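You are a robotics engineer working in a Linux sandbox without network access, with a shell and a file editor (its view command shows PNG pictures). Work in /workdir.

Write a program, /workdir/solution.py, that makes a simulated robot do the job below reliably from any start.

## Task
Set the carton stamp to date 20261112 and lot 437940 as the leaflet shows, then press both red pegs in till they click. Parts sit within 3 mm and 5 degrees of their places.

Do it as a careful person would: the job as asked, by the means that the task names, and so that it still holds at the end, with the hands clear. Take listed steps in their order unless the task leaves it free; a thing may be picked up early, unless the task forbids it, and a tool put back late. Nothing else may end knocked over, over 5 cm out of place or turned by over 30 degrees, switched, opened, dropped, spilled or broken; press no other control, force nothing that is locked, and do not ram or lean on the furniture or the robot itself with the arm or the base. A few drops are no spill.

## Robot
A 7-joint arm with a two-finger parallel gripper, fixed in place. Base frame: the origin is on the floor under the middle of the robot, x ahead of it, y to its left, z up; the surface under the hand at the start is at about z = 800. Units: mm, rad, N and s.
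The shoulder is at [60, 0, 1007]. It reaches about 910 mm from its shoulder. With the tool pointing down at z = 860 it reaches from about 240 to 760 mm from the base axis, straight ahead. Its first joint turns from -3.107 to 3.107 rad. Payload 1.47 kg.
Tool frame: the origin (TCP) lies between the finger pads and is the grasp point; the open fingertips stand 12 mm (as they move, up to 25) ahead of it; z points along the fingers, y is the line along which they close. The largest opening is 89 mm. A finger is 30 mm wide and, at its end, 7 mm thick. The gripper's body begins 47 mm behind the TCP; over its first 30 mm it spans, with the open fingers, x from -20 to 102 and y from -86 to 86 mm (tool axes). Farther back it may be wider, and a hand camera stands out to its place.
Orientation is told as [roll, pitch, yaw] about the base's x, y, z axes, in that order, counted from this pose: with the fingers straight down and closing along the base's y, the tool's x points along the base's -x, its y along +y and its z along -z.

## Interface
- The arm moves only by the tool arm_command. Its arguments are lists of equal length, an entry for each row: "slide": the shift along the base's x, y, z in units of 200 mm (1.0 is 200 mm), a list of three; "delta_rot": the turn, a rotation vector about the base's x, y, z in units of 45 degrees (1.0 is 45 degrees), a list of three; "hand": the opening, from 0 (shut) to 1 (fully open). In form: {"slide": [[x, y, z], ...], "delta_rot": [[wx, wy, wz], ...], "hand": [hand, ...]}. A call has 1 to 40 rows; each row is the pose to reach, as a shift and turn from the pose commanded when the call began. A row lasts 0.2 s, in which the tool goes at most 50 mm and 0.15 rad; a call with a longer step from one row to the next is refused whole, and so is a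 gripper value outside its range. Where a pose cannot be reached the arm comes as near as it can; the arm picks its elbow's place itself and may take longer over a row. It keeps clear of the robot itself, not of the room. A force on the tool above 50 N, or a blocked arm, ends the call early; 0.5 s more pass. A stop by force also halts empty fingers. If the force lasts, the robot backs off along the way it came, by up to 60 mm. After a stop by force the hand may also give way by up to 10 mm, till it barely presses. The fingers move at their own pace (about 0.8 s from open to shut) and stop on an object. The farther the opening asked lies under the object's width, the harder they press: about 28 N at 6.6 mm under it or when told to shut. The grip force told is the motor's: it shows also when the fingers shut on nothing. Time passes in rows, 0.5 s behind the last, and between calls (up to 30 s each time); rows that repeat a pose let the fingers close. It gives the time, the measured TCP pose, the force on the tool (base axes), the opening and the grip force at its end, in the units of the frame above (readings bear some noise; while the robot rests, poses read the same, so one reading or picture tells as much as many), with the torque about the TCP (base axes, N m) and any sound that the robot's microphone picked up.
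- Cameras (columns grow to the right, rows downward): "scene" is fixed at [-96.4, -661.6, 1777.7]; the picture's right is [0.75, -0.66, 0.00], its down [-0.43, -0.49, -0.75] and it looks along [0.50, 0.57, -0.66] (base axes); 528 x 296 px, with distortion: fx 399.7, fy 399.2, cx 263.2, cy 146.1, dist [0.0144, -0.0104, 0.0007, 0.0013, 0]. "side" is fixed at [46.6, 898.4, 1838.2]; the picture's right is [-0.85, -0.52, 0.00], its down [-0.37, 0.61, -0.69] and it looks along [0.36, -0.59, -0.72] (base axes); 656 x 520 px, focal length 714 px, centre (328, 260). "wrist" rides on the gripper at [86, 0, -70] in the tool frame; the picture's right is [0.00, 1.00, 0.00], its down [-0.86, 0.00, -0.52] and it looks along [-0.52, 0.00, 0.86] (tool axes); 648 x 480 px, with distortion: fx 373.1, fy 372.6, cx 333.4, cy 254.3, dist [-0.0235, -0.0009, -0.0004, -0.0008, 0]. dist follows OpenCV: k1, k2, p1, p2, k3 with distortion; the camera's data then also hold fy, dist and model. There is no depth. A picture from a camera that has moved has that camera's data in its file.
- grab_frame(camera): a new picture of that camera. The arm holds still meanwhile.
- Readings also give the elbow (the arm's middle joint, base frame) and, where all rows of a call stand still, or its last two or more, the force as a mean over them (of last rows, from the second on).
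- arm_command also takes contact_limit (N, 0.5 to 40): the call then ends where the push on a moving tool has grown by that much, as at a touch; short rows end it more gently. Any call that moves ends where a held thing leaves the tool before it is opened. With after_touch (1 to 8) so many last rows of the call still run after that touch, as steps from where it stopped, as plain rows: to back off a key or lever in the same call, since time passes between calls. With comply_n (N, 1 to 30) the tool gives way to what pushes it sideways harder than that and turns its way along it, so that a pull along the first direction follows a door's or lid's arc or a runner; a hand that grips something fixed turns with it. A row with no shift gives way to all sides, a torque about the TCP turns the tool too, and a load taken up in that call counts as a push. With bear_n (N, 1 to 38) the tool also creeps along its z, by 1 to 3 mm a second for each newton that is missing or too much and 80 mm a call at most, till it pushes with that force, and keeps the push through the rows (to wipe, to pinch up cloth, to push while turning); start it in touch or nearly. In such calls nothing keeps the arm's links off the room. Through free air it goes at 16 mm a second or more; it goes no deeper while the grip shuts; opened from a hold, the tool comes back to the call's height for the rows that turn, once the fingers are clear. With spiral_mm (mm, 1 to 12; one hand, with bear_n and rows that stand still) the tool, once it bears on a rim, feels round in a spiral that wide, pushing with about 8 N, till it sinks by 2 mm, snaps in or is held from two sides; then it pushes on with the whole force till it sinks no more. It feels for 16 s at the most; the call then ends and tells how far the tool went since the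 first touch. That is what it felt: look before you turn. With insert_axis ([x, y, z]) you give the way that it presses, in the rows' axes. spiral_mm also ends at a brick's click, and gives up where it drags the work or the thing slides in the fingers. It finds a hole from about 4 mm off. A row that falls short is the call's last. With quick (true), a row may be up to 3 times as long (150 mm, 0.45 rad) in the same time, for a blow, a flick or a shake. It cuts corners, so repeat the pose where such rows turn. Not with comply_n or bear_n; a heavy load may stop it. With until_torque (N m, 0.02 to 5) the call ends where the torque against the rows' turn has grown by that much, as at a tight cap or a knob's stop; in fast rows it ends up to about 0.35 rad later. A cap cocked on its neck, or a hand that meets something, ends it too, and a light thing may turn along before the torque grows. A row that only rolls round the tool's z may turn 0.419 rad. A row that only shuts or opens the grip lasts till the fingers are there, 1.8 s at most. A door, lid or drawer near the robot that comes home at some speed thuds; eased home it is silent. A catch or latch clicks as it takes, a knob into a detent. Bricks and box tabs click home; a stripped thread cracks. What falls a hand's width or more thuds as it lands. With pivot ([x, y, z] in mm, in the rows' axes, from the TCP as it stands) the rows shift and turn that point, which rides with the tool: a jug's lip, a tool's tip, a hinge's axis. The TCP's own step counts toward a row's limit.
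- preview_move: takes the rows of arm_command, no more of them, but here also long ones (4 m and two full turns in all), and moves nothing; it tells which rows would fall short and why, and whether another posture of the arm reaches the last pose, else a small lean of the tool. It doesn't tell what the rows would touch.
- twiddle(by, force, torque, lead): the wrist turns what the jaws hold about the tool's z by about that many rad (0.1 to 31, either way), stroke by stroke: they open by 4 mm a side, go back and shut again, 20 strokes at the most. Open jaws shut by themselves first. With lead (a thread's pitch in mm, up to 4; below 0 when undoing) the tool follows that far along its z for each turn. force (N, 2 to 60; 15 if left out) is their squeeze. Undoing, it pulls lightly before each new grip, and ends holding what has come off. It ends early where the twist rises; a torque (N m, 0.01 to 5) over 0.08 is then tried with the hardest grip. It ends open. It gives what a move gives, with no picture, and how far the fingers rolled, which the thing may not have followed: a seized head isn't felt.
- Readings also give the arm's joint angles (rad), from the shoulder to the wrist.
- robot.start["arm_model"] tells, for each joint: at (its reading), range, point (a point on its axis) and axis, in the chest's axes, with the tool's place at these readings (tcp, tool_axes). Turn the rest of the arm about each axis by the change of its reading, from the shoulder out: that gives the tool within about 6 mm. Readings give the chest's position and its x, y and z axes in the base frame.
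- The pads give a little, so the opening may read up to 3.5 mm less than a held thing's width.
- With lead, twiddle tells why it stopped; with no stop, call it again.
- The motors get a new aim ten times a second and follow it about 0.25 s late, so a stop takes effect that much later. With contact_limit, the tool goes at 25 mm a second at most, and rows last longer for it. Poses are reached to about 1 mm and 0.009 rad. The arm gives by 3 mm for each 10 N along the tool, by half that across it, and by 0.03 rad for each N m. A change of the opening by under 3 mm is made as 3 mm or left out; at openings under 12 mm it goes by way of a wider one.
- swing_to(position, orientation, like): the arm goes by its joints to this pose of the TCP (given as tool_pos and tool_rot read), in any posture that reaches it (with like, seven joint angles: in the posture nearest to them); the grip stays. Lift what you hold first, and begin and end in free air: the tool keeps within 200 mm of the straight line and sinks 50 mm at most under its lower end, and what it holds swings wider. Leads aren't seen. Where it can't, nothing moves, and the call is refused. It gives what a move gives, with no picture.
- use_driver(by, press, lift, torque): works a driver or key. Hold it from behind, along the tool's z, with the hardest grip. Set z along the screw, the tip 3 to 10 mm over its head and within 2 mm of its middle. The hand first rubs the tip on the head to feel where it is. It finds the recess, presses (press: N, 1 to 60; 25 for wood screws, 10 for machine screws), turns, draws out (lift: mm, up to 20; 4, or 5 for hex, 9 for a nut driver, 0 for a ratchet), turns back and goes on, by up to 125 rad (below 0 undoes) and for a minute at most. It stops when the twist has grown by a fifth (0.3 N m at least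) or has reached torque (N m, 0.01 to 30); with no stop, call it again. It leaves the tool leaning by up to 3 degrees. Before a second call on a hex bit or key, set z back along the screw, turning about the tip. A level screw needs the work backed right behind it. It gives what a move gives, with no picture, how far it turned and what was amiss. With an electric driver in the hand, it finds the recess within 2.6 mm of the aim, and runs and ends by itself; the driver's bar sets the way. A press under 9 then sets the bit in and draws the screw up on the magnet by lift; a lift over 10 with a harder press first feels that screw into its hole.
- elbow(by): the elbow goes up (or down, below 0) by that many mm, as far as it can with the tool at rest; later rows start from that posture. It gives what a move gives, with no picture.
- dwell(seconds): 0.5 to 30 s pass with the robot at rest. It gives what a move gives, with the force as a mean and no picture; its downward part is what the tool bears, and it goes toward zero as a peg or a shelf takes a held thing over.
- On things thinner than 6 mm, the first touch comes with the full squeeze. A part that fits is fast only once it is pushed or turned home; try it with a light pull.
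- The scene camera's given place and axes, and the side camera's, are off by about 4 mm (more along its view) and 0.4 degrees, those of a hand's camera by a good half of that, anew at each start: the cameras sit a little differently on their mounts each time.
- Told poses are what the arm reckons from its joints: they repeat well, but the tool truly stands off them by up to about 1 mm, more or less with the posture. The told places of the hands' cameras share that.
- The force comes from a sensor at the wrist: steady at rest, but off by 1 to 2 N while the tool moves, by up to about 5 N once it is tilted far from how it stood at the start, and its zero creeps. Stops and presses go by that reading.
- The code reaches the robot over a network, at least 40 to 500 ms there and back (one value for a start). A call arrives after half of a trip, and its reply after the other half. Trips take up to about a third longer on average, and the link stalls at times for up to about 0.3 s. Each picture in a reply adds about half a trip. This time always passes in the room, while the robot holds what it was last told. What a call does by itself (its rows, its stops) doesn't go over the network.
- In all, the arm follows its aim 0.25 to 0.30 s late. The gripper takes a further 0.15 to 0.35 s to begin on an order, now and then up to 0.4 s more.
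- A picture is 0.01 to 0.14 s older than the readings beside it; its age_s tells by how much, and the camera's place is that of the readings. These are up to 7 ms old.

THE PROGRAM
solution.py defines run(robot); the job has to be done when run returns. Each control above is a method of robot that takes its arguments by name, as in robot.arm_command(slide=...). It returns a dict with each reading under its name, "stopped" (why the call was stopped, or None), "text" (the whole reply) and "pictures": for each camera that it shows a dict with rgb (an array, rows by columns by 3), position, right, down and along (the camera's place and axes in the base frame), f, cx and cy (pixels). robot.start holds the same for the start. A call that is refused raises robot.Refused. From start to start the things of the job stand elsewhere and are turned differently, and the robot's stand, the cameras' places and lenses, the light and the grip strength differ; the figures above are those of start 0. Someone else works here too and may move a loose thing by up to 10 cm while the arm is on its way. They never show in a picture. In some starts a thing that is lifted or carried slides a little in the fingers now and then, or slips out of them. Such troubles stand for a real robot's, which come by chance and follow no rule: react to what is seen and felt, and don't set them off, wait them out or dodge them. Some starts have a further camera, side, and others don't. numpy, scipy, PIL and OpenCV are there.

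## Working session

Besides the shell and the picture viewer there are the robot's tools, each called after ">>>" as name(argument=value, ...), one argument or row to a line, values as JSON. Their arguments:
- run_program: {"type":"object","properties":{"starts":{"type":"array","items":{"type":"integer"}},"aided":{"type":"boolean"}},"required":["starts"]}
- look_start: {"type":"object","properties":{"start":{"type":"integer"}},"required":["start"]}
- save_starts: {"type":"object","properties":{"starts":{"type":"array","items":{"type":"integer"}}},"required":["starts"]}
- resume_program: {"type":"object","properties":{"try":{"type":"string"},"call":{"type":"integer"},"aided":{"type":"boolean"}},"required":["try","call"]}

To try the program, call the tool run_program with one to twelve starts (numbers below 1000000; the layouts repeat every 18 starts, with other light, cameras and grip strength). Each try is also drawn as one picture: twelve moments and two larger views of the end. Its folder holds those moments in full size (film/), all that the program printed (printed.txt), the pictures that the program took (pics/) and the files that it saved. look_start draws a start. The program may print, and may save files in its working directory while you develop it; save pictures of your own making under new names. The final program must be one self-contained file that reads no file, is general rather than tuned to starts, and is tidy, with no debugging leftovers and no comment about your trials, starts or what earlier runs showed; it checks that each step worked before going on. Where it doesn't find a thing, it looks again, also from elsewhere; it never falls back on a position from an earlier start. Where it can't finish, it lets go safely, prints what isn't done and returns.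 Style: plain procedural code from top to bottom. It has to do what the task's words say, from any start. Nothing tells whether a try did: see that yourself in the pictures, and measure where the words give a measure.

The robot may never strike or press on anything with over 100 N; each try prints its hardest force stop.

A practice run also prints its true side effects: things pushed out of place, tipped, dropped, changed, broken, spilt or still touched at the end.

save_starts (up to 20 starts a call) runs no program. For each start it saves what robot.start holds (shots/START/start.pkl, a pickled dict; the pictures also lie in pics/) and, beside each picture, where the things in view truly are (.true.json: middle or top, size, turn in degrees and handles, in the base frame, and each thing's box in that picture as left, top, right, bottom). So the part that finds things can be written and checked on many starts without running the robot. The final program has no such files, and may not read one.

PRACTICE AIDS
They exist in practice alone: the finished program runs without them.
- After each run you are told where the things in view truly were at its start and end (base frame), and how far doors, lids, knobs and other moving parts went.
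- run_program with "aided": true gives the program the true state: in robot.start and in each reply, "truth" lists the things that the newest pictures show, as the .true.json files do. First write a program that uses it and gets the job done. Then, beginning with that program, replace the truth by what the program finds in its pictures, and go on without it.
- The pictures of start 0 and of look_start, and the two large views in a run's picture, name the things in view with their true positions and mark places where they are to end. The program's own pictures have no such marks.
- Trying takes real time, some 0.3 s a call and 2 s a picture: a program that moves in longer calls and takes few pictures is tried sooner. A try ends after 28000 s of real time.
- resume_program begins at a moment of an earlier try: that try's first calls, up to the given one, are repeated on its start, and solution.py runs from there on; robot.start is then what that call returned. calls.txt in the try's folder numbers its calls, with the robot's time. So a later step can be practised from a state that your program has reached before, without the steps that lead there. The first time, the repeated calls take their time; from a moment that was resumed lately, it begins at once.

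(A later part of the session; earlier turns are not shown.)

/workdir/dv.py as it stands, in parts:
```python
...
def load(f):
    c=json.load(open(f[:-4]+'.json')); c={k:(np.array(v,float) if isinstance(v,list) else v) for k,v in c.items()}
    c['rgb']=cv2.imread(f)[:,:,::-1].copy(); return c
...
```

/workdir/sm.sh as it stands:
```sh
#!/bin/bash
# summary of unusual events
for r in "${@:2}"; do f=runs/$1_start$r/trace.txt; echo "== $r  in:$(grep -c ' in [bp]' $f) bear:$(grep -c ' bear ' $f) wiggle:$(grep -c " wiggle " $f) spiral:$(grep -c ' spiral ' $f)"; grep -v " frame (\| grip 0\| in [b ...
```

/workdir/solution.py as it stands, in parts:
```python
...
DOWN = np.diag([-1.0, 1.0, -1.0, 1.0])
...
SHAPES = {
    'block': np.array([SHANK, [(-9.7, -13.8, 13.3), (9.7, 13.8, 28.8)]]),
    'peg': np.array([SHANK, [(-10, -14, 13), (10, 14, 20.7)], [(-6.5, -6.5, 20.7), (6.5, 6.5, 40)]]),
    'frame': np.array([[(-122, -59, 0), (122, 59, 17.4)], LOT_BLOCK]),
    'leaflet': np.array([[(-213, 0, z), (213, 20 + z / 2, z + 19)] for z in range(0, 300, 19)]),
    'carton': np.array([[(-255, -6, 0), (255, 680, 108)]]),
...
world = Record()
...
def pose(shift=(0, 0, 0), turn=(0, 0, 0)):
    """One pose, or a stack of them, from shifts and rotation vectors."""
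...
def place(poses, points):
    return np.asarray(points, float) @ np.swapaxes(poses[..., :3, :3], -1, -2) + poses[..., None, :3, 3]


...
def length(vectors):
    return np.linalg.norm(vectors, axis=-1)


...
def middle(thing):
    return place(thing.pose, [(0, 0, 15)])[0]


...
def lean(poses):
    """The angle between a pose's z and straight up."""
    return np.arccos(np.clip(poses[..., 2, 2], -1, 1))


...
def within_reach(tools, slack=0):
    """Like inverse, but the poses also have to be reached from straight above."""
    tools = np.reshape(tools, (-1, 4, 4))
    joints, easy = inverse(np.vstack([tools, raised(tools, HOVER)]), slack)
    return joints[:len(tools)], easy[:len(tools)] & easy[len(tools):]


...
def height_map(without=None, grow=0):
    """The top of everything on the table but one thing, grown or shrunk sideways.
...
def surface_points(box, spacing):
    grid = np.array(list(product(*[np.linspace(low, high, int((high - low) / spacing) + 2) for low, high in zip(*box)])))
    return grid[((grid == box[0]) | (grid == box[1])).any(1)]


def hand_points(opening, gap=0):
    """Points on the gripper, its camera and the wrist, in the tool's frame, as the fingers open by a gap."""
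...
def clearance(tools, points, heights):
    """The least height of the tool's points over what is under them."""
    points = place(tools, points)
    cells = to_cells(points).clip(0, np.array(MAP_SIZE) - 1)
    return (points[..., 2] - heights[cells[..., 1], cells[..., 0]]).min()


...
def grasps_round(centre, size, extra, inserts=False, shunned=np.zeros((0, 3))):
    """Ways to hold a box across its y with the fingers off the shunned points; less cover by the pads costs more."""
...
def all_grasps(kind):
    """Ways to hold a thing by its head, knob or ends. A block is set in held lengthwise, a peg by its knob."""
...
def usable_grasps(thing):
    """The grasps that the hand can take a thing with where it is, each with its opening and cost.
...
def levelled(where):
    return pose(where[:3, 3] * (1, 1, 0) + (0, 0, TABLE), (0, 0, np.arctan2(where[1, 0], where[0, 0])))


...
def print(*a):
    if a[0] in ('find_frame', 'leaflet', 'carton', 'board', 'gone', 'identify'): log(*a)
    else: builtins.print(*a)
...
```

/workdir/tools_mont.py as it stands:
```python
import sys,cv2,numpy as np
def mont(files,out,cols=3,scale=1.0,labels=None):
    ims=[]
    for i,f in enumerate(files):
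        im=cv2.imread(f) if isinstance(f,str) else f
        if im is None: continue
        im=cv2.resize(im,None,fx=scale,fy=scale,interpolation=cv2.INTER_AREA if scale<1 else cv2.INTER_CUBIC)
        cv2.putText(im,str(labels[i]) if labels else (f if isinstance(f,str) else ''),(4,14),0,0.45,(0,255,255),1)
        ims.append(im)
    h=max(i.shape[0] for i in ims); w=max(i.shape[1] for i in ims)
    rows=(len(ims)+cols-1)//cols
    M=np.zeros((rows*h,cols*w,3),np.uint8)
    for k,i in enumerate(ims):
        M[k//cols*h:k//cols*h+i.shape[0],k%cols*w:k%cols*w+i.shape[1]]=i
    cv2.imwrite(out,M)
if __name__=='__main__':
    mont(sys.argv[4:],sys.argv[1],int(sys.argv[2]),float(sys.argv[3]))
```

```bash
cd /workdir && cat src/p3.py | tail -n +331
```

```text
    log('sits', round(share, 2), offset.round(1), round(np.degrees(turned), 1))  #D
    return share > 0.4 and length(offset[:2]) < 2.2 and abs(offset[2]) < 2.5 and turned < 0.08


def check_again(part):
    views = views_of(middle(part), 210, 3)
    observe(views)
    return sits_in(part, views)


def press_home(tool, rest):
    """Pushes the held peg down harder and harder, giving way sideways, till it clicks."""
    for _ in range(26):
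        push = world.reply['force'] - rest
        if world.clicked or push[2] > HARDEST_PUSH or world.tool[2, 3] < tool[2, 3] - 6 or world.reply['grip_width'] < 8:
            break
        shift_aim(np.r_[0.2 * push[:2], -np.clip((HARDEST_PUSH - push[2]) / 6, 1.8, 3)])
        log('press', (world.tool[:3, 3] - tool[:3, 3]).round(1), np.degrees(turn_between(tool, world.tool)).round(1), world.reply['force'], world.reply['torque'], extra_text())  #D
        if world.reply['stopped']:
            break


def bear_down(angle, rows, **options):
    """Bears on the held part while turning it about its foot."""
    turns = np.outer(np.arange(1, rows + 1) / rows, (0, 0, angle / (np.pi / 4)))
    if angle:
        options['pivot'] = (world.held.pose - world.tool)[:3, 3].tolist()
    note(world.robot.arm_command(slide=[[0, 0, 0]] * rows, delta_rot=turns.tolist(), hand=[0] * rows,
                                 bear_n=12, insert_axis=[0, 0, -1], **options))


def lower_into(tool, kind, search):
    """Lowers the held part to where the tool seats it, feeling for the pocket; True if it went in."""
    def gap():
        return world.tool[2, 3] - tool[2, 3]

    above = raised(tool, RIM - SEAT + 5)
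    follow([raised(tool, gap()), above], 15)
    settle(above)
    rest, world.clicked = np.array(world.reply['force']), False
    local = lambda: (world.frame.pose[:3, :3].T @ (world.tool[:3, 3] - tool[:3, 3])).round(1)  #D
    at = local()  #D
    follow([raised(tool, -1.5)], 2.5, contact_limit=6)
    log('in', kind, at, local(), world.reply['force'], 'lean', round(np.degrees(lean(tool @ DOWN))), world.reply['grip_width'], extra_text())  #D
    if gap() > 2:
        bear_down(0, 6)
        log('bear', local(), world.reply['force'])  #D
    for angle in (0.03, -0.06, 0.075, -0.09, 0.045):
        if gap() > ON_RIM[kind]:
            bear_down(angle, 4)
            log('wiggle', local(), world.reply['force'])  #D
    if gap() > ON_RIM[kind]:
        bear_down(0, 2, spiral_mm=search)
        log('spiral', local(), world.reply['force'], extra_text())  #D
    entered = gap() < ON_RIM[kind]
    if entered and kind == 'peg':
        press_home(tool, rest)
    ease_off(rest)
    return world.clicked if kind == 'peg' else entered


def insert(part, pocket):
    """Sets the held part into its pocket, a peg till it clicks; where that fails, it is put on the table."""
    for attempt in range(5):
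        targets = pocket_targets(part, pocket)
        plan = choose(part, present_grasp(), raised(targets, 3), [0] * len(targets))
        if not plan:
            log('no insertion')  #D
            break
        seat = np.linalg.inv(world.frame.pose) @ raised(plan.target, -3)
        arrived = travel(raised(world.frame.pose @ seat @ np.linalg.inv(world.grip), HOVER - SEAT))
        if not still_holding():
            return False
        view = look()
        if not measure_grip(view):
            break
        before = world.frame.pose
        if not track_frame(view, (2, 2, 1, 0.003, 0.003, 0.02)):
            find_frame_again()
            if not world.held or not still_holding():
                return False
            continue
        log('frame', pocket, round(world.frame_share, 2), (world.frame.pose[:3, 3] - before[:3, 3]).round(1))  #D
        tool = world.frame.pose @ seat @ np.linalg.inv(world.grip)
        put_frame(levelled(world.frame.pose))
        hand = hand_points(plan.grasp.width, RELEASE)
        if not arrived or clearance(raised(tool, 3), hand, height_map(part, -1.5)) < -1.5:
            log('no room in')  #D
            continue
        entered = lower_into(tool, part.kind, 2 + attempt)
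        if not world.clicked and not still_holding():
            return False
        if entered:
            let_go()
            part.pocket, part.seat = pocket, seat
            put_frame(world.frame.pose)
            view = look()
            found = observe([view])
            if part.kind == 'peg': sits_in(part, [view])  #D
            if part.kind == 'peg' or not found or sits_in(part, [view]) or check_again(part):
                return True
            doubt(part, middle(part))
            return False
        follow([raised(world.tool, 15), raised(tool, HOVER - SEAT)], 10)
    if still_holding():
        set_down(part)
    return False


def levelled(where):
    return pose(where[:3, 3] * (1, 1, 0) + (0, 0, TABLE), (0, 0, np.arctan2(where[1, 0], where[0, 0])))


def pockets_in_reach(shift, pockets, heights):
    """Whether the hand could serve the pockets, clear of tall things, if the frame were shifted."""
    grasps = pose((0, 0, 22), [(0, angle, 0) for angle in np.radians(np.arange(-30, 31, 10))]) @ DOWN @ pose((0, 0, -25))
    grasps = np.vstack([grasps, pose(turn=(0, 0, np.pi)) @ grasps])
    tools = pose(shift) @ np.array([pocket_pose(pocket) for pocket in pockets])[:, None] @ grasps
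    easy = within_reach(tools, -3)[1].reshape(len(pockets), -1)
    body = hand_points(28, RELEASE)
    body = body[body[:, 2] < -20]
    return all(any(clearance(tool, body, heights) > 0.3 for tool in options[reached])
               for options, reached in zip(tools, easy))


def slide_frame(shift):
    """Slides the frame over the table by its LOT block."""
    grasps = usable_grasps(world.frame)
    if grasps:
        reached = within_reach(pose(shift) @ world.frame.pose @ np.array([grasp.pose for grasp in grasps]))[1]
        grasps = [grasp for grasp, easy in zip(grasps, reached) if easy] or grasps
    if grasps and take(world.frame, min(grasps, key=lambda grasp: grasp.cost)):
        start = world.tool
        follow([pose(shift) @ start], 3, contact_limit=30)
        log('dragged', shift.round(1), (world.tool[:3, 3] - start[:3, 3]).round(1), world.reply['force'])  #D
        before = world.frame.pose
        put_frame(levelled(pose(world.tool[:3, 3] - start[:3, 3]) @ before))
        let_go()
        observe(views_of(middle(world.frame), 260, 2))
        world.frame_shift = world.frame_shift + world.frame.pose[:3, 3] - before[:3, 3]


def draw_frame_near(pockets):
    """Where some pockets are out of reach, slides the frame closer, as little as will do."""
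    for attempt in range(4):
        heights = height_map(world.frame)
        if pockets_in_reach((0, 0, 0), pockets, heights):
            return
        inward = pose(turn=(0, 0, bearing_of(world.frame.pose)))
        shifts = [(inward @ pose(turn=(0, 0, angle)))[:3, 0] * -far for far in range(10, 130, 5)
                  for angle in (0, 0.5, -0.5, 1.2, -1.2)]
        shifts = [shift * (1 + 8 / length(shift)) for shift in shifts if pockets_in_reach(shift, pockets, heights)][:12]
        rim = np.array(along_rectangle(-126, 126, -63, 63, 3, 4))[:, :3]
        heights[heights == heights[tuple(to_cells(middle(world.frame))[::-1])]] = TABLE
        free = [shift for shift in shifts if clearance(pose(shift) @ world.frame.pose, rim, heights) > 0]
        if shifts:
            slide_frame((free or shifts)[0])
    raise Stuck('the frame is out of reach')


def over_frame(part, margin):
    return (abs(place(np.linalg.inv(world.frame.pose), [middle(part)])[0, :2]) < (122 + margin, 59 + margin)).all()


def clear_away(part):
    """Moves a part to a free place and rights it as far as one grasp can; False if it can't be taken."""
    plan = choose(part, usable_grasps(part), *resting_places(part))
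    if plan and pick_up(part, plan.grasp):
        set_down(part, plan.target)
    return bool(plan)


def fill(pocket, kind, digit, open_pockets):
    """Gets the right part into one pocket, by way of the table where it lies badly."""
    for attempt in range(18):
        draw_frame_near(open_pockets)
        unclear = [part for part in loose_parts() if over_frame(part, 15) and not part.sure]
        if unclear:
            examine(unclear[0])
            continue
        fallen = [part for part in loose_parts() if over_frame(part, 0)]
        part = fallen[0] if fallen else find_part(kind, digit)
        part.failures += 0.1
        plan = None
        if (part.kind, part.digit) == (kind, digit) and lean(part.pose) < 0.7:
            targets = pocket_targets(part, pocket)
            grasps = [grasp for grasp in usable_grasps(part) if grasp.inserts]
            plan = choose(part, grasps, targets, [0] * len(targets), 0.15)
        if plan:
            if pick_up(part, plan.grasp) and insert(part, pocket):
                return part
        elif not clear_away(part):
            log('BLOCKED', part.digit, middle(part).round())  #D
            part.failures += 1
            near = sorted([other for other in loose_parts() if other is not part and (other.digit or '?') not in SPARES
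                           and length(middle(other) - middle(part)) < 120],
                          key=lambda other: length(middle(other) - middle(part)))
            if not near or not near[0].sure:
                examine((near or [part])[0])
            elif not any(clear_away(other) for other in near if other.sure):
                examine(part)
    raise Stuck(f'the {kind} {digit or ""} could not be set in')


def unseated(parts):
    """Those of the parts that fresh pictures of the frame don't show in their pockets."""
    views = views_of(middle(world.frame), 250, 3)
    if not observe(views):
        views = views_of(middle(world.frame), 250, 3)
    wrong = []
    for part in parts:
        digit, turned, _ = face_reading(part, views) if part.digit else (None, False, 0)
        if turned or digit not in (None, part.digit) or not sits_in(part, views):
            wrong.append(part)
    return wrong


def retire():
    """Leaves nothing in the fingers and takes the hand up and away from the work."""
    if world.held:
        part = world.held
        try:
            set_down(part)
        except Stuck:
            follow([raised(world.tool, TABLE - middle(part)[2])], 3, contact_limit=4)
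    if world.opening == 0 and world.reply['grip_width'] > 8:
        let_go()
    follow([withdrawn(world.tool, TABLE + 200)])


def begin(robot):
    vars(world).update(robot=robot, frame=None, leaflet=None, furniture=[], parts=[], bare=[], held=None, opening=89, clicked=False,
                       edges={}, hands={}, grasps={}, frame_shift=np.zeros(3), camera_error=np.eye(4), cream=np.array([0, 0.07]),
                       templates=digit_templates(), random=np.random.default_rng(0))
    world.looks = 0  #D
    note(robot.start)
    read_arm_model(robot.start)
    world.mount = np.linalg.inv(world.tool) @ make_view(robot.start['pictures']['wrist']).pose


def run(robot):
    robot = recorded(robot)  #D
    begin(robot)
    digits = {(DATE_ROW, index): digit for index, digit in enumerate(DATE)}
    digits.update({(LOT_ROW, index + 2): digit for index, digit in enumerate(LOT)})
    if PEGS_ONLY: digits = {}  #D
    locks = [(DATE_ROW, 8), (LOT_ROW, 8)]
    done = {}
    try:
        survey()
        for check in range(3):
            for pocket, digit in digits.items():
                if pocket not in done:
                    done[pocket] = fill(pocket, 'block', digit, [key for key in [*digits, *locks] if key not in done])
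            wrong = unseated(list(done.values()))
            if not wrong:
                break
            for part in wrong:
                log('UNSEATED', part.pocket)  #D
                del done[part.pocket]
                doubt(part, middle(part))
        else:
            raise Stuck('some blocks do not stay in their pockets')
        for pocket in locks:
            done[pocket] = fill(pocket, 'peg', None, [key for key in locks if key not in done])
        for attempt in range(3):
            if length(world.frame_shift) > 20:
                slide_frame(-0.85 * world.frame_shift)
        for part in unseated(list(done.values())):
            del done[part.pocket]
    except (Stuck, robot.Refused) as problem:
        print('Stopped:', problem)
    retire()
    missing = [f"{'date' if row == DATE_ROW else 'lot'} {index + 1}" for row, index in [*digits, *locks]
               if (row, index) not in done]
    if missing:
        print('Not done, by row and pocket:', ', '.join(missing))
    else:
        print(f'The stamp is set to date {DATE} and lot {LOT}, and both pegs have clicked.')
```

```bash
cd /workdir && python3 pm.py 024_start242 4 0.6 47 48 63 64 65 66 132 133 134 135 136 137; cat pm.py; cat src/t19.py; grep -n "true\|truly" -i runs/024_start242/printed.txt | head
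```

```text
import sys,glob
from tools_mont import mont
fs=sorted(glob.glob(f'/workdir/runs/{sys.argv[1]}/pics/*wrist.png'),key=lambda f:int(f.split('/')[-1].split('_')[0]))
idx=[]
for a in sys.argv[4:]:
    idx+= list(range(int(a.split('-')[0]),int(a.split('-')[-1])+1))
idx=[i for i in idx if i<len(fs)]
mont([fs[i] for i in idx],'/workdir/view/a.png',int(sys.argv[2]),float(sys.argv[3]),[f'L{i}' for i in idx])
exec(open('/workdir/src/replay.py').read())
e=replay(sys.argv[1],1e9,float(sys.argv[2]))
print=builtins.print
pickle.dump({k:v for k,v in vars(world).items() if k not in('robot',)},open('/tmp/w_'+sys.argv[1]+'.pkl','wb'))
```

View /workdir/view/a.png

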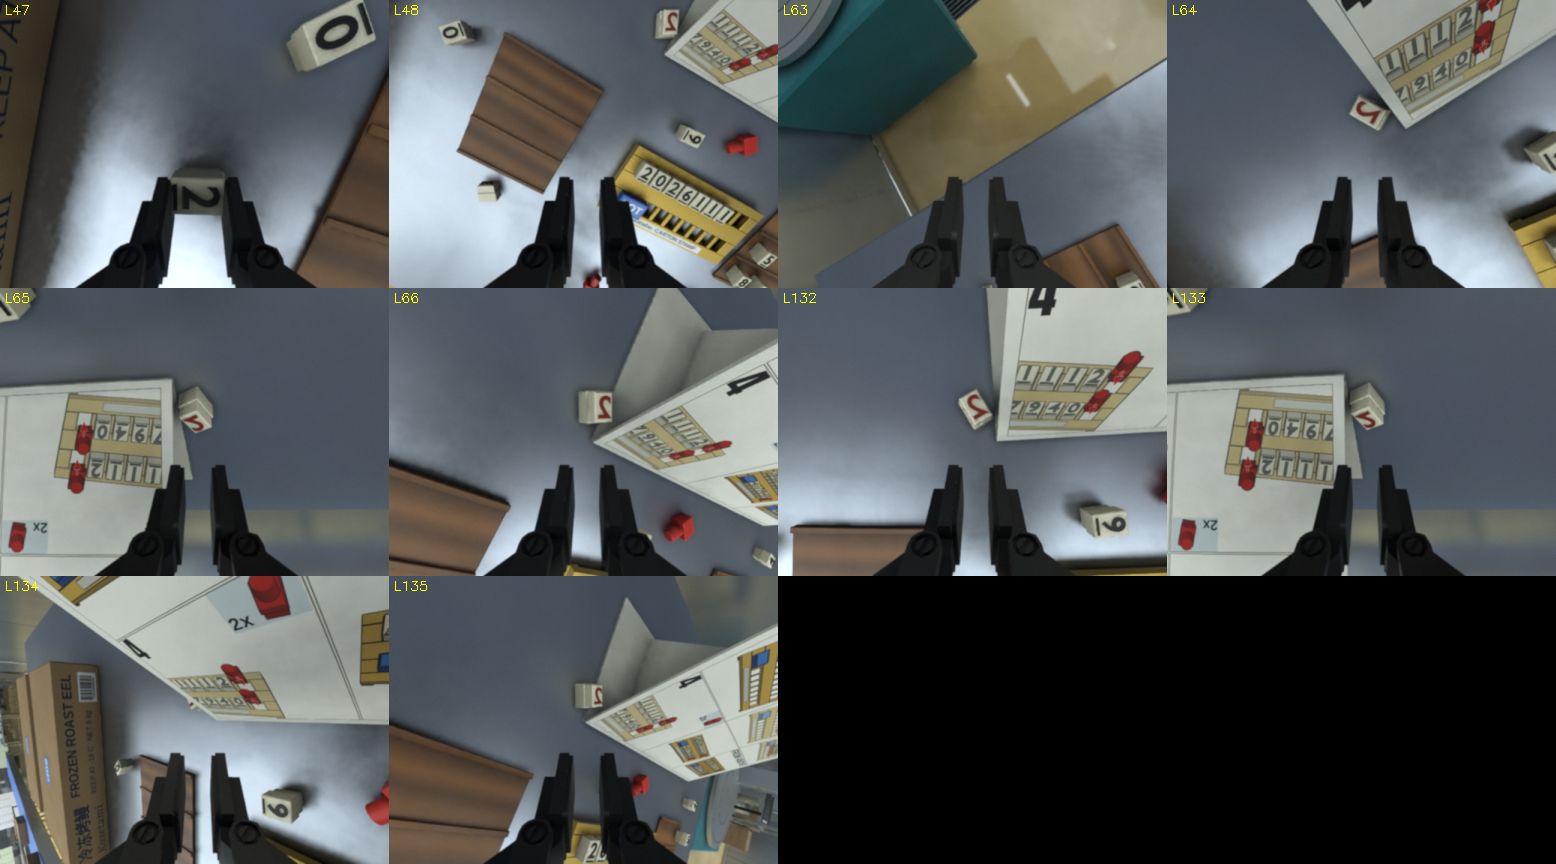

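```bash
cd /workdir && cat src/p2.py
```

```text
# ---------------------------------------------------------------- the arm

def read_arm_model(start):
    model, chest = start['arm_model'], np.array(start['chest position'])
    axes = np.array(model['axis'])
    world.arm = Record(at=np.array(model['at']), axes=axes / length(axes)[:, None], points=model['point'] + chest,
                       tool=pose(model['tcp'] + chest, Rotation.from_matrix(np.transpose(model['tool_axes'])).as_rotvec()))
    world.shoulder = world.arm.points[0]


def forward(joints):
    """Tool poses for rows of joint angles, with the joints' axes and points."""
    arm, moved = world.arm, np.tile(np.eye(4), (len(joints), 1, 1))
    axes, points = [], []
    for angles, at, axis, point in zip(joints.T, arm.at, arm.axes, arm.points):
        axes.append(moved[:, :3, :3] @ axis)
        points.append(place(moved, [point])[:, 0])
        moved = moved @ pose(point, np.outer(angles - at, axis)) @ pose(-point)
    return moved @ arm.tool, np.stack(axes, 1), np.stack(points, 1)


def inverse(tools, slack=0):
    """Joint angles with the elbow up for tool poses, and which poses are within easy reach, or slack mm past it."""
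    tools = np.reshape(tools, (-1, 4, 4))
    wrist = tools[:, :3, 3] - 200 * tools[:, :3, 2] - world.shoulder
    joints = np.tile([0, 0.4, 0, 1.5, 0, 1.1, 0], (len(tools), 1))
    joints[:, 0] = np.arctan2(wrist[:, 1], wrist[:, 0])
    joints[:, 6] = joints[:, 0] - np.arctan2(tools[:, 1, 1], tools[:, 0, 1]) - np.pi / 2
    free = [0, 1, 3, 4, 5, 6]
    for _ in range(14):
        reached, axes, points = forward(joints)
        miss = np.c_[tools[:, :3, 3] - reached[:, :3, 3], 200 * turn_between(reached, tools)]
        slopes = np.concatenate([np.cross(axes, reached[:, None, :3, 3] - points), 200 * axes], 2)[:, free]
        step = np.linalg.solve(slopes @ slopes.transpose(0, 2, 1) + 40 * np.eye(6), slopes @ miss[..., None])[..., 0]
        joints[:, free] += step / np.maximum(1, abs(step).max(1, keepdims=True) / 0.6)
        joints[:, :6] = np.clip(joints[:, :6], [-2.5, -1, 0, 0.3, -2.2, 0.1], [2.5, 1.9, 0, 2.95, 2.2, 2.6])
    joints[:, 6] = (joints[:, 6] + np.pi) % (2 * np.pi) - np.pi
    stretch = length(points[:, 5] - points[:, 0])
    bent = (stretch < 641 + slack) & (joints[:, 5] > 0.3 - slack / 100) & (abs(joints[:, 6]) < 2.7 + slack / 100)
    return joints, bent & (length(miss) < 1)


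def within_reach(tools, slack=0):
    """Like inverse, but the poses also have to be reached from straight above."""
    tools = np.reshape(tools, (-1, 4, 4))
    joints, easy = inverse(np.vstack([tools, raised(tools, HOVER)]), slack)
    return joints[:len(tools)], easy[:len(tools)] & easy[len(tools):]


def note(reply):
    world.reply = reply
    world.clicked |= any(sound in (reply.get('heard') or '') for sound in ('snap', 'click'))
    world.tool = pose(reply['tool_pos'], Rotation.from_euler('xyz', reply['tool_rot']).as_rotvec()) @ DOWN
    if world.held:
        world.held.pose = world.tool @ world.grip


def look():
    view = make_view(world.robot.grab_frame(camera='wrist')['pictures']['wrist'])
    world.tool = view.pose @ np.linalg.inv(world.mount)
    view.fingers = finger_shape(world.tool, world.reply['grip_width'])
    if world.held:
        world.held.pose = world.tool @ world.grip
    world.looks += 1  #D
    return view


def between(start, end, step):
    """Poses from after start to end, at most step mm and 0.14 rad apart."""
    shift, turn = end[:3, 3] - start[:3, 3], turn_between(start, end)
    count = int(max(length(shift) / step, length(turn) / 0.14)) + 1
    shares = np.arange(1, count + 1)[:, None] / count
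    return list(pose(start[:3, 3] + shares * shift, shares * turn) @ pose(-start[:3, 3]) @ start)


def follow(way, step=40, **options):
    """Moves along straight lines through the poses; False if the tool was stopped or fell short."""
    base = world.tool
    rows = [row for start, end in zip([base] + list(way), way) for row in between(start, end, step)]
    rows = np.array(rows + rows[-1:] * (step > 15))
    for first in range(0, len(rows), 40):
        part = rows[first:first + 40]
        note(world.robot.arm_command(slide=((part[:, :3, 3] - base[:3, 3]) / 200).tolist(),
                                     delta_rot=(turn_between(base, part) / (np.pi / 4)).tolist(),
                                     hand=[world.opening / 89] * len(part), **options))
        base = part[-1]
        if world.reply['stopped'] or length(world.tool[:3, 3] - base[:3, 3]) > 5:
            log('SHORT', world.reply['stopped'], (world.tool[:3, 3] - base[:3, 3]).round(1), world.reply['force'], world.reply['joint angles'])  #D
            return False
    return True


def settle(goal):
    """Takes out what the tool still stands off a pose."""
    for _ in range(2):
        if length(world.tool[:2, 3] - goal[:2, 3]) > 0.4 or length(turn_between(world.tool, goal)) > 0.012:
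            follow([goal])


def shift_aim(step):
    """Shifts the pose that the arm aims at, whatever holds the tool back."""
    note(world.robot.arm_command(slide=np.outer((0.5, 1), step / 200).tolist(), delta_rot=[[0, 0, 0]] * 2,
                                 hand=[world.opening / 89] * 2))


def ease_off(rest):
    """Gives way till the tool barely presses; the arm is springy, so the tool itself stays."""
    for _ in range(6):
        push = world.reply['force'] - rest
        if length(push) > 3:
            shift_aim(push * (0.2, 0.2, 0.45))
            log('ease', world.reply['tool_pos'], world.reply['force'])  #D


def set_opening(opening):
    world.opening = opening
    note(world.robot.arm_command(slide=[[0, 0, 0]], delta_rot=[[0, 0, 0]], hand=[opening / 89]))


# ---------------------------------------------------------------- keeping clear

def to_cells(points):
    return np.round((points[..., :2] - MAP_CORNER) / MAP_CELL).astype(np.int32)


def height_map(without=None, grow=0):
    """The top of everything on the table but one thing, grown or shrunk sideways.

    Of the frame, only the LOT block can be left out.
    """
    heights = np.full(MAP_SIZE[::-1], TABLE + 2, np.float32)
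    solids = [place(thing.pose, corners(box + [[-0.8], [0.8]])) for thing in world.furniture + things()
              for box in (thing.boxes if thing is not without else thing.boxes[:thing.kind == 'frame'])]
    for points in sorted(solids, key=lambda points: points[:, 2].max()):
        cv2.fillConvexPoly(heights, cv2.convexHull(to_cells(points)), float(points[:, 2].max()))
    return (cv2.dilate if grow > 0 else cv2.erode)(heights, disc(abs(grow) / MAP_CELL))


def surface_points(box, spacing):
    grid = np.array(list(product(*[np.linspace(low, high, int((high - low) / spacing) + 2) for low, high in zip(*box)])))
    return grid[((grid == box[0]) | (grid == box[1])).any(1)]


def hand_points(opening, gap=0):
    """Points on the gripper, its camera and the wrist, in the tool's frame, as the fingers open by a gap."""
    key = round(opening), round(gap)
    if key not in world.hands:
        spread = 52 + (opening + gap) / 2
        body = np.array([[(-25, -spread, -80), (25, spread, -45)], [(-25, -54, -150), (40, 54, -45)],
                         [(-60, -20, -121), (-25, 20, -78)], [(40, -19, -101), (111, 19, -63)],
                         [(-42, -42, -190), (42, 42, -150)], [(-62, -62, -310), (62, 62, -190)]], float)
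        fingers = np.vstack([finger_shape(None, width).boxes for width in (opening - 3, opening + gap)])
        world.hands[key] = np.vstack([surface_points(box, 5) for box in fingers]
                                     + [surface_points(box, 11) for box in body[:4]]
                                     + [surface_points(box, 22) for box in body[4:]])
    return world.hands[key]


def clearance(tools, points, heights):
    """The least height of the tool's points over what is under them."""
    points = place(tools, points)
    cells = to_cells(points).clip(0, np.array(MAP_SIZE) - 1)
    return (points[..., 2] - heights[cells[..., 1], cells[..., 0]]).min()


def withdrawn(tool, level):
    """The pose raised to a level, and drawn toward the robot as far as its reach asks."""
    if level <= tool[2, 3]:
        return tool
    inward = (world.shoulder - tool[:3, 3]) * (1, 1, 0)
    options = pose(np.outer(np.arange(0, 200, 10), inward / length(inward))) @ raised(tool, level - tool[2, 3])
    return options[inverse(options)[1].argmax()]


def joint_way(start, end):
    return forward(np.linspace(start, end, int(abs(end - start).max() / 0.03) + 2))[0]


def swing(goal, joints):
    """Goes to a pose by the joints, or by rows along the same way where that is refused."""
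    turn = Rotation.from_matrix((goal @ DOWN)[:3, :3]).as_euler('xyz')
    try:
        note(world.robot.swing_to(position=goal[:3, 3].tolist(), orientation=turn.tolist(), like=joints.tolist()))
    except world.robot.Refused:
        log('SWING REFUSED', world.tool[:3, 3].round(), goal[:3, 3].round(), world.reply['joint angles'], joints.round(2))  #D
        return follow([*joint_way(np.array(world.reply['joint angles']), joints)[3::3], goal])
    if world.reply['stopped'] or length(world.tool[:3, 3] - goal[:3, 3]) > 6: log('SWING SHORT', world.reply['text'])  #D
    return not world.reply['stopped'] and length(world.tool[:3, 3] - goal[:3, 3]) < 6


def travel(goal):
    """Goes to a pose in free air, as high over the table as the way needs; False if it isn't reached.

    The empty hand swings, which also sets the elbow right; a held part is carried low and slowly.
    """
    heights = height_map(world.held, 12)
    points = hand_points(max(world.opening, world.reply['grip_width']))
    if world.held:
        points = np.vstack([points] + [place(world.grip, surface_points(box, 8)) for box in world.held.boxes])
    lowest = min(world.tool[2, 3], goal[2, 3])
    for lift in (0, 15, 35, 60, 90, 130, 180, 240, 310):
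        start, end = withdrawn(world.tool, lowest + lift), withdrawn(goal, lowest + lift)
        joints = inverse([start, end])[0]
        if world.held:
            way = joint_way(*joints)
            way[:, 2, 3] = np.linspace(start[2, 3], end[2, 3], len(way))
            if clearance(way, points, heights) > 6:
                gaps = np.maximum(length(np.diff(way[:, :3, 3], axis=0)) / 28,
                                  length(turn_between(way[:-1], way[1:])) / 0.135).cumsum()
                marks = np.searchsorted(gaps, np.arange(0.8, gaps[-1], 0.8))
                return follow([start] * (start is not world.tool) + list(way[marks]) + [end, goal], 35)
        elif start is world.tool or clearance(joint_way(*joints), points, heights) > 8:
            if start is not world.tool:
                follow([start])
            if clearance(joint_way(np.array(world.reply['joint angles']), joints[1]), points, heights) > 8:
                return swing(end, joints[1]) and (end is goal or follow([goal]))
    log('NO WAY', world.tool[:3, 3].round(), goal[:3, 3].round())  #D
    return False


# ---------------------------------------------------------------- planning grasps

def grasps_round(centre, size, extra, inserts=False, shunned=np.zeros((0, 3))):
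    """Ways to hold a box across its y with the fingers off the shunned points; less cover by the pads costs more."""
    filling = place(centre, size * np.array(list(product(np.arange(-0.45, 0.5, 0.1), repeat=3))))
    width, face, grasps = size[1], size[0] * size[2], []
    for angle in np.radians(np.arange(-180, 180, 10)):
        aimed = centre @ pose(turn=(0, angle, 0)) @ DOWN
        inside, outside = place(np.linalg.inv(aimed), filling), place(np.linalg.inv(aimed), shunned)
        for side, depth in product((0, -4.5, 4.5, -9, 9), (-3.5, -1, 1.3, 3.5, 6, 9)):
            area = face * np.mean((abs(inside[:, 0] - side) < 14) & (inside[:, 2] < depth))
            touched = (abs(outside[:, 0] - side) < 15.5) & (outside[:, 2] < depth + 0.5)
            if area > min(100, 0.55 * face) and not touched.any():
                cost = extra + 2 * max(0, 1 - area / min(face, 230)) + 0.015 * abs(side)
                grasps.append(Record(pose=aimed @ pose((side, 0, depth - fingertip(width))), width=width,
                                     inserts=inserts, cost=cost))
    return grasps


def all_grasps(kind):
    """Ways to hold a thing by its head, knob or ends. A block is set in held lengthwise, a peg by its knob."""
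    if kind not in world.grasps:
        head, grasps = SHAPES[kind][1], []
        for quarter in range(4):
            size = np.ptp(head, axis=0)[[quarter % 2, 1 - quarter % 2, 2]]
            grasps += grasps_round(pose(head.mean(0), (0, 0, quarter * np.pi / 2)), size, 0,
                                   kind == 'block' and quarter % 2 == 0)
        if kind == 'peg':
            for yaw in np.arange(0, 6.2, np.pi / 4):
                grasps += grasps_round(pose((0, 0, 30.3), (0, 0, yaw)), (10, KNOB, 19), 0.3 * abs(np.sin(yaw)), True,
                                       surface_points(head, 2))
        if kind in HEIGHTS:
            for roll in (-np.pi / 2, np.pi / 2):
                grasps += grasps_round(pose((0, 0, HEIGHTS[kind] / 2), (roll, 0, 0)), (12, HEIGHTS[kind], 12), 1)
        world.grasps[kind] = grasps
    return world.grasps[kind]


def usable_grasps(thing):
    """The grasps that the hand can take a thing with where it is, each with its opening and cost.

    The margins shrink for a thing that was found blocked before.
    """
    grasps, slack = all_grasps(thing.kind), 1.5 * min(int(thing.failures), 3)
    tools = thing.pose @ np.array([grasp.pose for grasp in grasps])
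    upper = np.nonzero((lean(tools @ DOWN) < 1.12) & (abs(tools[:, 2, 1]) < 0.7))[0]
    joints, easy = within_reach(tools[upper], slack)
    heights = {margin: height_map(thing, margin) for margin in {3, 0, -slack}}
    usable = []
    for index, angles in zip(upper[easy], joints[easy]):
        grasp, tool = grasps[index], tools[index]
        cost = grasp.cost + 1.5 * lean(tool @ DOWN) + 0.08 * abs(angles[6] - world.reply['joint angles'][6])
        cost += max(0, abs(angles[6]) - 2.3)
        for gap, margin, extra in ((13, 3, 0), (9, 3, 0.4), (7, 0, 1.2), (7, -slack, 4))[:3 + (slack > 0)]:
            if clearance(tool, hand_points(grasp.width, gap), heights[margin]) > 0.5:
                usable.append(Record(**{**vars(grasp), 'cost': cost + extra}, opening=grasp.width + gap, margin=margin))
                break
    return usable


def choose(thing, grasps, targets, target_costs, seen_from=0):
    """The cheapest pair of a grasp and a target pose where the hand can let go; None if there is none.

    A plan made beforehand keeps margins, which a thing that is already held may use up.
    """
    if not len(grasps) or not len(targets):
        return None
    tools = targets[:, None] @ np.array([grasp.pose for grasp in grasps])
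    leans = lean(tools @ DOWN)
    costs = np.array(target_costs)[:, None] + [grasp.cost for grasp in grasps] + 1.5 * leans
    costs += seen_from * (tools[..., :3, 0] @ world.frame.pose[:3, 0] < 0)
    rows, columns = np.nonzero((leans < 1.12) & (abs(tools[..., 2, 1]) < 0.3))
    order = np.argsort(costs[rows, columns])
    heights, slack = (height_map(thing, -1.5), 3) if thing is world.held else (height_map(thing), -3)
    for first in range(0, min(len(order), 20000), 250):
        chunk = order[first:first + 250]
        for index in chunk[within_reach(tools[rows[chunk], columns[chunk]], slack)[1]]:
            grasp, target = grasps[columns[index]], targets[rows[index]]
            if clearance(target @ grasp.pose, hand_points(grasp.width, RELEASE), heights) > 0.3:
                return Record(grasp=grasp, target=target)
    return None


def pocket_targets(part, pocket):
    """The poses in which a part may sit in a pocket: a peg fits either way round."""
    return pocket_pose(pocket) @ pose(turn=[(0, 0, 0), (0, 0, np.pi)][:1 + (part.kind == 'peg')])


def resting_places(part):
    """Poses on the bare table for a part, with costs: upright, else lying, else on its head or just as it is held.

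    A lying part is laid across the arm's reach, with room behind its head for the leaning hand that rights it.
    """
    room = cv2.distanceTransform((height_map(part) < TABLE + 3).astype(np.uint8), cv2.DIST_L2, 5) * MAP_CELL
    upright, lying, inverted = [], [], []
    for spot in np.array(list(product(np.arange(-100, 800, 30.0), np.arange(-700, 700, 30.0), [TABLE]))):
        x, y, _ = spot - world.shoulder
        reach, free = np.hypot(x, y), room[tuple(to_cells(spot)[::-1])]
        if 350 < reach < 670 and free > 40 and cv2.pointPolygonTest(world.worktop, spot[:2].tolist(), False) > 0:
            cost = (length(spot - middle(part)) + length(spot - world.frame.pose[:3, 3])) / 700
            cost += abs(reach - 510) / 300 + max(0, 75 - free) / 35 + part.failures * world.random.random()
            upright.append((cost, pose(spot)))
            inverted.append((cost + 20 + reach / 50, raised(pose(spot), HEIGHTS[part.kind]) @ DOWN))
            for yaw in (-1.6, -1.3, -1.0, 1.0, 1.3, 1.6):
                laid = pose(spot, (0, 0, np.arctan2(y, x) + yaw)) @ pose(turn=(0, -np.pi / 2, 0))
                behind = room[tuple(to_cells(place(laid, [(0, 0, 70)])[0])[::-1])]
                lying.append((cost + 10 + abs(abs(yaw) - 1.3) + abs(reach - 530) / 100 + max(0, 90 - behind) / 10, laid))
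    options, held = [], part is world.held
    for cost, spot in sorted(upright, key=itemgetter(0))[:16]:
        turned = spot @ pose(turn=np.outer(np.arange(0, 6.2, np.pi / 6), (0, 0, 1)))
        options += zip(cost + 0.2 * length(turn_between(turned, world.frame.pose)), turned)
        if held:
            hanging = DOWN @ world.grip
            lowest = min(place(hanging, corners(box))[:, 2].min() for box in part.boxes)
            options += product([cost + 50], raised(turned @ hanging, -lowest))
    for (cost, laid), quarter in product(sorted(lying, key=itemgetter(0))[:60 * (held or lean(part.pose) > 0.8)], range(4)):
        options.append((cost, raised(laid, part.boxes[1, 1, quarter % 2]) @ pose((0, 0, -15), (0, 0, quarter * np.pi / 2))))
    for (cost, spot), eighth in product(sorted(inverted, key=itemgetter(0))[:16 * (lean(part.pose) > 2.4)], range(8)):
        options.append((cost, spot @ pose(turn=(0, 0, eighth * np.pi / 4))))
    return np.array([target for _, target in options]), [cost for cost, _ in options]


def viewpoints(target, distance, count):
    """Tool poses whose camera sees a point past the fingers, from as many sides as can be reached."""
    options = [(heading, tilt, spin, far) for heading in np.arange(0, 6.2, np.pi / 6) for tilt in (0.2, 0.5, 0.8)
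               for spin in (0, np.pi / 2, -np.pi / 2, np.pi) for far in (distance, distance * 1.35)]
    eyes = np.array([pose(target, (0, 0, heading)) @ pose(turn=(0, tilt, 0)) @ pose((0, 0, far), (0, 0, spin))
                     @ pose(turn=(np.pi - 0.15, 0, 0)) for heading, tilt, spin, far in options])
    tools = eyes @ np.linalg.inv(world.mount)
    joints, easy = inverse(tools)
    heights, points = height_map(world.held, 15), hand_points(45)
    easy &= lean(tools @ DOWN) < 0.9
    easy[easy] = [clearance(tool, points, heights) > 45 for tool in tools[easy]]
    merit = np.array([-0.3 * (far > distance) + 0.1 * tilt for _, tilt, _, far in options])
    sights = (eyes[:, :3, 3] - target) / length(eyes[:, :3, 3] - target)[:, None]
    apart, last, chosen = -1.5 * np.arccos(sights[:, 2]), np.array(world.reply['joint angles']), []
    while easy.any() and len(chosen) < count:
        best = np.where(easy, apart + merit - 0.08 * abs(joints - last).max(1), -99).argmax()
        angles = length(sights - sights[best]) + 0.12 * length(turn_between(eyes[best], eyes))
        apart, last = np.minimum(apart, angles) if chosen else angles, joints[best]
        easy[best] = False
        chosen.append(tools[best])
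    return chosen
```

```bash
cd /workdir && cat src/replay.py; time python3 src/t19.py 024_start242 388 | tail -3; N=14 ./sm.sh 024 235 236 237 238 240 244 245 246 247
```

```text
"""exec this; replay(run, since, until) reruns the program on recorded replies till it diverges or the clock passes until."""
import sys,os,glob,pickle; sys.path.insert(0,'/workdir')
os.environ['OMP_NUM_THREADS']='1'; os.environ['OPENBLAS_NUM_THREADS']='1'
import cv2, numpy as np
from tools_mont import mont
def loadall(f):
    out=[]
    with open(f,'rb') as h:
        while True:
            try: out.append(pickle.load(h))
            except EOFError: return out
def pics(run): return sorted(glob.glob(f'/workdir/runs/{run}/pics/*wrist.png'),key=lambda f:int(f.split('/')[-1].split('_')[0]))
class Halt(BaseException): pass
class Fake:
    class Refused(Exception): pass
    def __init__(s,run,until):
        L=loadall(f'/workdir/runs/{run}/replies.pkl'); s.start=L[0]; s.L=L[1:]; s.p=pics(run)[1:]; s.until=until
    def __getattr__(s,name):
        def call(**k):
            if not s.L: raise Halt('end')
            n,k0,r=s.L.pop(0)
            if n!=name: raise Halt(f'diverged at {r.get("clock")}: {name} vs {n}')
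            if r.get('refused'): raise s.Refused()
            if name=='grab_frame': r['pictures']['wrist']['rgb']=cv2.imread(s.p.pop(0))[:,:,::-1].copy()
            elif r['clock']>s.until: raise Halt('until')
            return r
        return call
def replay(run_,since=0,until=1e9,src=None):
    g=globals(); exec(compile(open(src or f'/workdir/runs/{run_}/solution.py').read(),'sol','exec'),g); g['REPLAY']=[since]
    try: g['run'](Fake(run_,until))
    except Halt as e: builtins.print('HALT',e); return e
def overlay(v,ths,s=1,crop=None,half=60):
    im=cv2.resize(v.rgb,None,fx=s,fy=s,interpolation=cv2.INTER_CUBIC)
    for t in ths:
        if t.known:
            P=place(t.pose,model_edges(t.kind,t.digit)[:,:3]); uv=project(v,P[~hidden(v,P)])
            for u in uv: cv2.circle(im,tuple(np.round((u+.5)*s-.5).astype(int).tolist()),1 if s>2 else 0,(0,255,0),-1)
        else:
            u=project(v,middle(t)); cv2.circle(im,tuple(np.round(u*s).astype(int).tolist()),20*s,(255,0,255),1)
    if crop is not None:
        h=half*s; c=(project(v,np.array(crop,float))*s).astype(int).clip(h,np.array(im.shape[1::-1])-h); im=im[c[1]-h:c[1]+h,c[0]-h:c[0]+h]
    return np.ascontiguousarray(im[:,:,::-1])
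HALT until
== 235  in:16 bear:10 wiggle:9 spiral:0
91s L17 frame lost 0.59 [151. 86. 143. 53. 158. 30. 174. 13. 141.]
101s L20 refound 0.79 [0.5 0.3]
130s L24 BLOCKED 2 [822. 337. 815.]
130s L24 examine block 2 [822. 337. 815.]
301s L48 BLOCKED 2 [822. 337. 815.]
301s L48 examine block 2 [822. 337. 815.]
560s L87 identify peg None [ 0.72 0.7 0.3 0.29 0.05 -0.02] 16 [403.7 119.8 809.6] [-1. 0. -0.0
688s L100 LOST None [530. 122. 886.] 
== 236  in:16 bear:8 wiggle:6 spiral:0
336s L52 take 4 0.78 False [ 0. -0.1 0. ] [664. 60. 815.] lean 1 open 41
336s L52 examine block 4 [664. 60. 815.]
472s L74 LOST 4 [660. 56. 892.] 
539s L84 SLID 0.69 [-0.6 0.1 3.6] [0.2 1.4 0. ]
755s L112 SLID 0.72 [ 2.7 -0.3 -0.5] [ 0.1 3.9 -0.1]
== 237  in:16 bear:3 wiggle:6 spiral:0
283s L39 SLID 0.63 [0.3 0. 0.3] [-0.1 -2.2 0. ]
827s L101 gripped 0.29 [0. 0. 0.2] [-0.4 -0.2 -0. ] [ 0.3 -0.2 -0.1] [ 0.1 -0.1 0.2] 16.0
== 238  in:16 bear:4 wiggle:1 spiral:0
206s L31 LOST 1 [464. 115. 896.] 
272s L42 examine block None [453. 60. 814.]
287s L46 identify block None [0.7 0.66 0.36 0.33 0.09 0.05] 16 [451. 60.7 809.7] [-1. -0.01 -0.03]
312s L49 SLID 0.93 [1.5 0. 5.1] [ 0. 23.9 -0. ]
321s L49 examine block None [620. -10. 815.]
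554s L80 SLID 0.69 [-0.1 0. 3.2] [-0. -1.6 0.1]
740s L104 gone peg None [ 486. -305. 809.] [0.]
740s L104 changed
818s L116 gripped 0.29 [0. 0. 0.] [-0.2 0. 0. ] [ 0.1 -0.3 0.2] [ 0.1 -0. -0.1] 16.0
== 240  in:16 bear:4 wiggle:6 spiral:0
132s L24 SLID 0.7 [-0.4 0. -0.3] [-0.2 1.2 0. ]
355s L57 examine block 9 [568. 163. 814.]
623s L96 gripped 0.28 [0. 0. 0.] [0.5 0.3 0.1] [ 0.4 -0.2 -0.2] [-0.4 0.1 -0.1] 40.0
== 244  in:16 bear:6 wiggle:3 spiral:0
191s L31 SLID 0.71 [-1.1 0.2 3.9] [ 0.4 2.4 -0. ]
286s L42 SLID 0.9 [-0.7 0. 0. ] [0. 1.9 0. ]
501s L71 bad width 0.0
691s L97 gripped 0.25 [ 0. -0. -0.3] [-0.7 0. -0.1] [0.4 0. 0.2] [-0. -0. 0.1] 16.0
826s L112 SLID 0.68 [ 0.1 -0.1 -4.3] [-0. 27.2 -0.1]
== 245  in:16 bear:3 wiggle:4 spiral:0
64s L14 frame lost 0.23 [43. 41. 38. 33. 41. 23. 46. 14. 47.]
72s L17 refound 0.74 [0.3 0.7]
266s L44 SLID 0.73 [ 1.3 -0.1 1. ] [-0.2 1.7 0.1]
450s L69 examine block None [670. 232. 814.]
464s L73 identify block None [0.76 0.76 0.57 0.57 0.57 0.56] 16 [668.5 230.8 813.5] [ 0.01 1. -0.01]
493s L76 examine block None [500. 140. 815.]
525s L82 LOST 0 [526. 117. 892.] 
536s L85 examine block None [489. 104. 814.]
551s L89 identify block 0 [0.73 0.73 0.5 0.48 0.48 0.48] 16 [492.4 104.3 813.7] [-0.01 -1. -0.02]
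659s L105 LOST None [373. 30. 881.] 
663s L106 SWING REFUSED [ 369. 23. 1033.] [ 316. -72. 1000.] [-0.031, -0.675, -0.016, 2.466, 0.169, 1.
== 246  in:16 bear:4 wiggle:1 spiral:0
69s L14 frame lost 0.07 [16. 18. 18. 14. 20. 6. 17. 3. 16.]
78s L17 refound 0.69 [0.9 1.2]
104s L18 dragged [-133. 0.4 -0. ] [-130.5 -0.6 -1.8] [8.0, -0.5, 0.5]
113s L20 frame lost 0.16 [70. 69. 69. 56. 68. 54. 70. 52. 69.]
113s L20 frame lost 0.19 [ 93. 85. 86. 71. 86. 58. 101. 49. 93.]
124s L23 refound 0.75 [0.8 0. ]
212s L34 SLID 0.79 [ 0.7 -0.1 4.6] [-0.1 -2.3 -0. ]
359s L54 examine block None [639. 400. 814.]
377s L58 identify block None [0.79 0.78 0.42 0.42 0.3 0.29] 16 [642.3 400.9 809.5] [-1. 0. -0.02]
426s L64 examine block None [590. -10. 815.]
758s L111 LOST None [590. -11. 882.] 
841s L123 gripped 0.25 [-0. -0. 0.] [-0.2 0.1 -0.1] [-0.1 -0.6 0.4] [ 0.1 -0.2 0.1] 16.0
983s L137 dragged [87.4 -4.6 -0. ] [83. -2.7 -0.8] [-11.9, 1.0, 1.7]
== 247  in:16 bear:4 wiggle:6 spiral:0
70s L14 frame lost 0.19 [29. 33. 22. 28. 17. 33. 15. 30. 9.]
83s L17 refound 0.73 [0.5 0.5]
148s L25 examine block 2 [444. 431. 817.]
164s L29 identify block 2 [0.82 0.81 0.44 0.4 0.4 0.39] 16 [441.8 434.5 817.7] [-0.01 0.37 0.93]
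727s L95 gripped 0.25 [-0. 0. -0.] [-0.9 0. -0. ] [ 0.9 0.5 -0. ] [-0.1 0.1 -0.3] 15.9
878s L109 gripped 0.27 [-0. -0. -0.1] [-0.7 0. -0. ] [ 0.3 -0. 0.5] [-0.4 -0.3 -0.2] 15.9
real	1m14.685s
user	1m13.979s
sys	0m0.998s
```

```bash
cd /workdir && cat > src/t50.py <<'E'
import sys,pickle,os
os.environ['OMP_NUM_THREADS']='1'
exec(open('/workdir/solution.py').read())
import builtins; print=builtins.print
vars(world).update(pickle.load(open('/tmp/w_024_start242.pkl','rb')))
part=[p for p in world.parts if length(middle(p)[:2]-(828,293))<20][0]
print(part.pose.round(2), part.failures, world.leaflet.pose.round(2))
print('in leaflet frame', place(np.linalg.inv(levelled(world.leaflet.pose)),[middle(part)]).round(1))
for f in (0,1,2,3):
    part.failures=f
    print(f,len(usable_grasps(part)))
grasps=all_grasps('block')
sh=SHAPES['block'][0]
extra=[]
for q in range(4):
    size=np.ptp(sh,axis=0)[[q%2,1-q%2,2]]
    extra+=grasps_round(pose(sh.mean(0),(0,0,q*np.pi/2)),size,0,False,surface_points(SHAPES['block'][1],2))
for name,gs in (('head',grasps),('shank',extra)):
    tools=part.pose@np.array([g.pose for g in gs])
    up=np.nonzero((lean(tools@DOWN)<1.12)&(abs(tools[:,2,1])<0.7))[0]
    for slack in (0,4.5,15):
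        j,e=within_reach(tools[up],slack)
        for m in (0,-4.5):
            h=height_map(part,m)
            c=np.array([clearance(tools[i],hand_points(gs[i].width,7),h) for i in up[e]])
            print(name,len(gs),len(up),'slack',slack,'reach',e.sum(),'margin',m,'clear',(c>0.5).sum(), c.max() if len(c) else None)
    print(sorted(set((round(gs[i].width),round(np.degrees(lean(tools[i]@DOWN))),round(np.degrees(np.arctan2(tools[i][1,1],tools[i][0,1])))) for i in up[e])))
E
python3 src/t50.py
```

```text
[[ 5.1000e-01 -8.6000e-01  2.0000e-02  8.2790e+02]
 [-8.6000e-01 -5.1000e-01  0.0000e+00  2.9394e+02]
 [ 1.0000e-02 -2.0000e-02 -1.0000e+00  8.3008e+02]
 [ 0.0000e+00  0.0000e+00  0.0000e+00  1.0000e+00]] 2.2 [[ 6.0000e-02  8.6000e-01  5.0000e-01  8.1682e+02]
 [-1.0000e+00  5.0000e-02  3.0000e-02  6.7650e+01]
 [ 0.0000e+00 -5.0000e-01  8.7000e-01  8.0000e+02]
 [ 0.0000e+00  0.0000e+00  0.0000e+00  1.0000e+00]]
in leaflet frame [[-225.2   24.8   15.1]]
0 0
1 0
2 0
3 0
head 5200 1366 slack 0 reach 29 margin 0 clear 0 -67.82041512116575
head 5200 1366 slack 0 reach 29 margin -4.5 clear 0 -55.78889731789627
head 5200 1366 slack 4.5 reach 31 margin 0 clear 0 -67.82041512116575
head 5200 1366 slack 4.5 reach 31 margin -4.5 clear 0 -55.78889731789627
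head 5200 1366 slack 15 reach 96 margin 0 clear 0 -67.13305358294872
head 5200 1366 slack 15 reach 96 margin -4.5 clear 0 -55.78889731789627
[(19, 31, -59), (19, 31, 121), (19, 41, -59), (19, 41, 121)]
shank 162 162 slack 0 reach 1 margin 0 clear 0 -62.03807492183148
shank 162 162 slack 0 reach 1 margin -4.5 clear 0 -44.183647475828025
shank 162 162 slack 4.5 reach 1 margin 0 clear 0 -62.03807492183148
shank 162 162 slack 4.5 reach 1 margin -4.5 clear 0 -44.183647475828025
shank 162 162 slack 15 reach 1 margin 0 clear 0 -62.03807492183148
shank 162 162 slack 15 reach 1 margin -4.5 clear 0 -44.183647475828025
[(17, 31, -59)]
```

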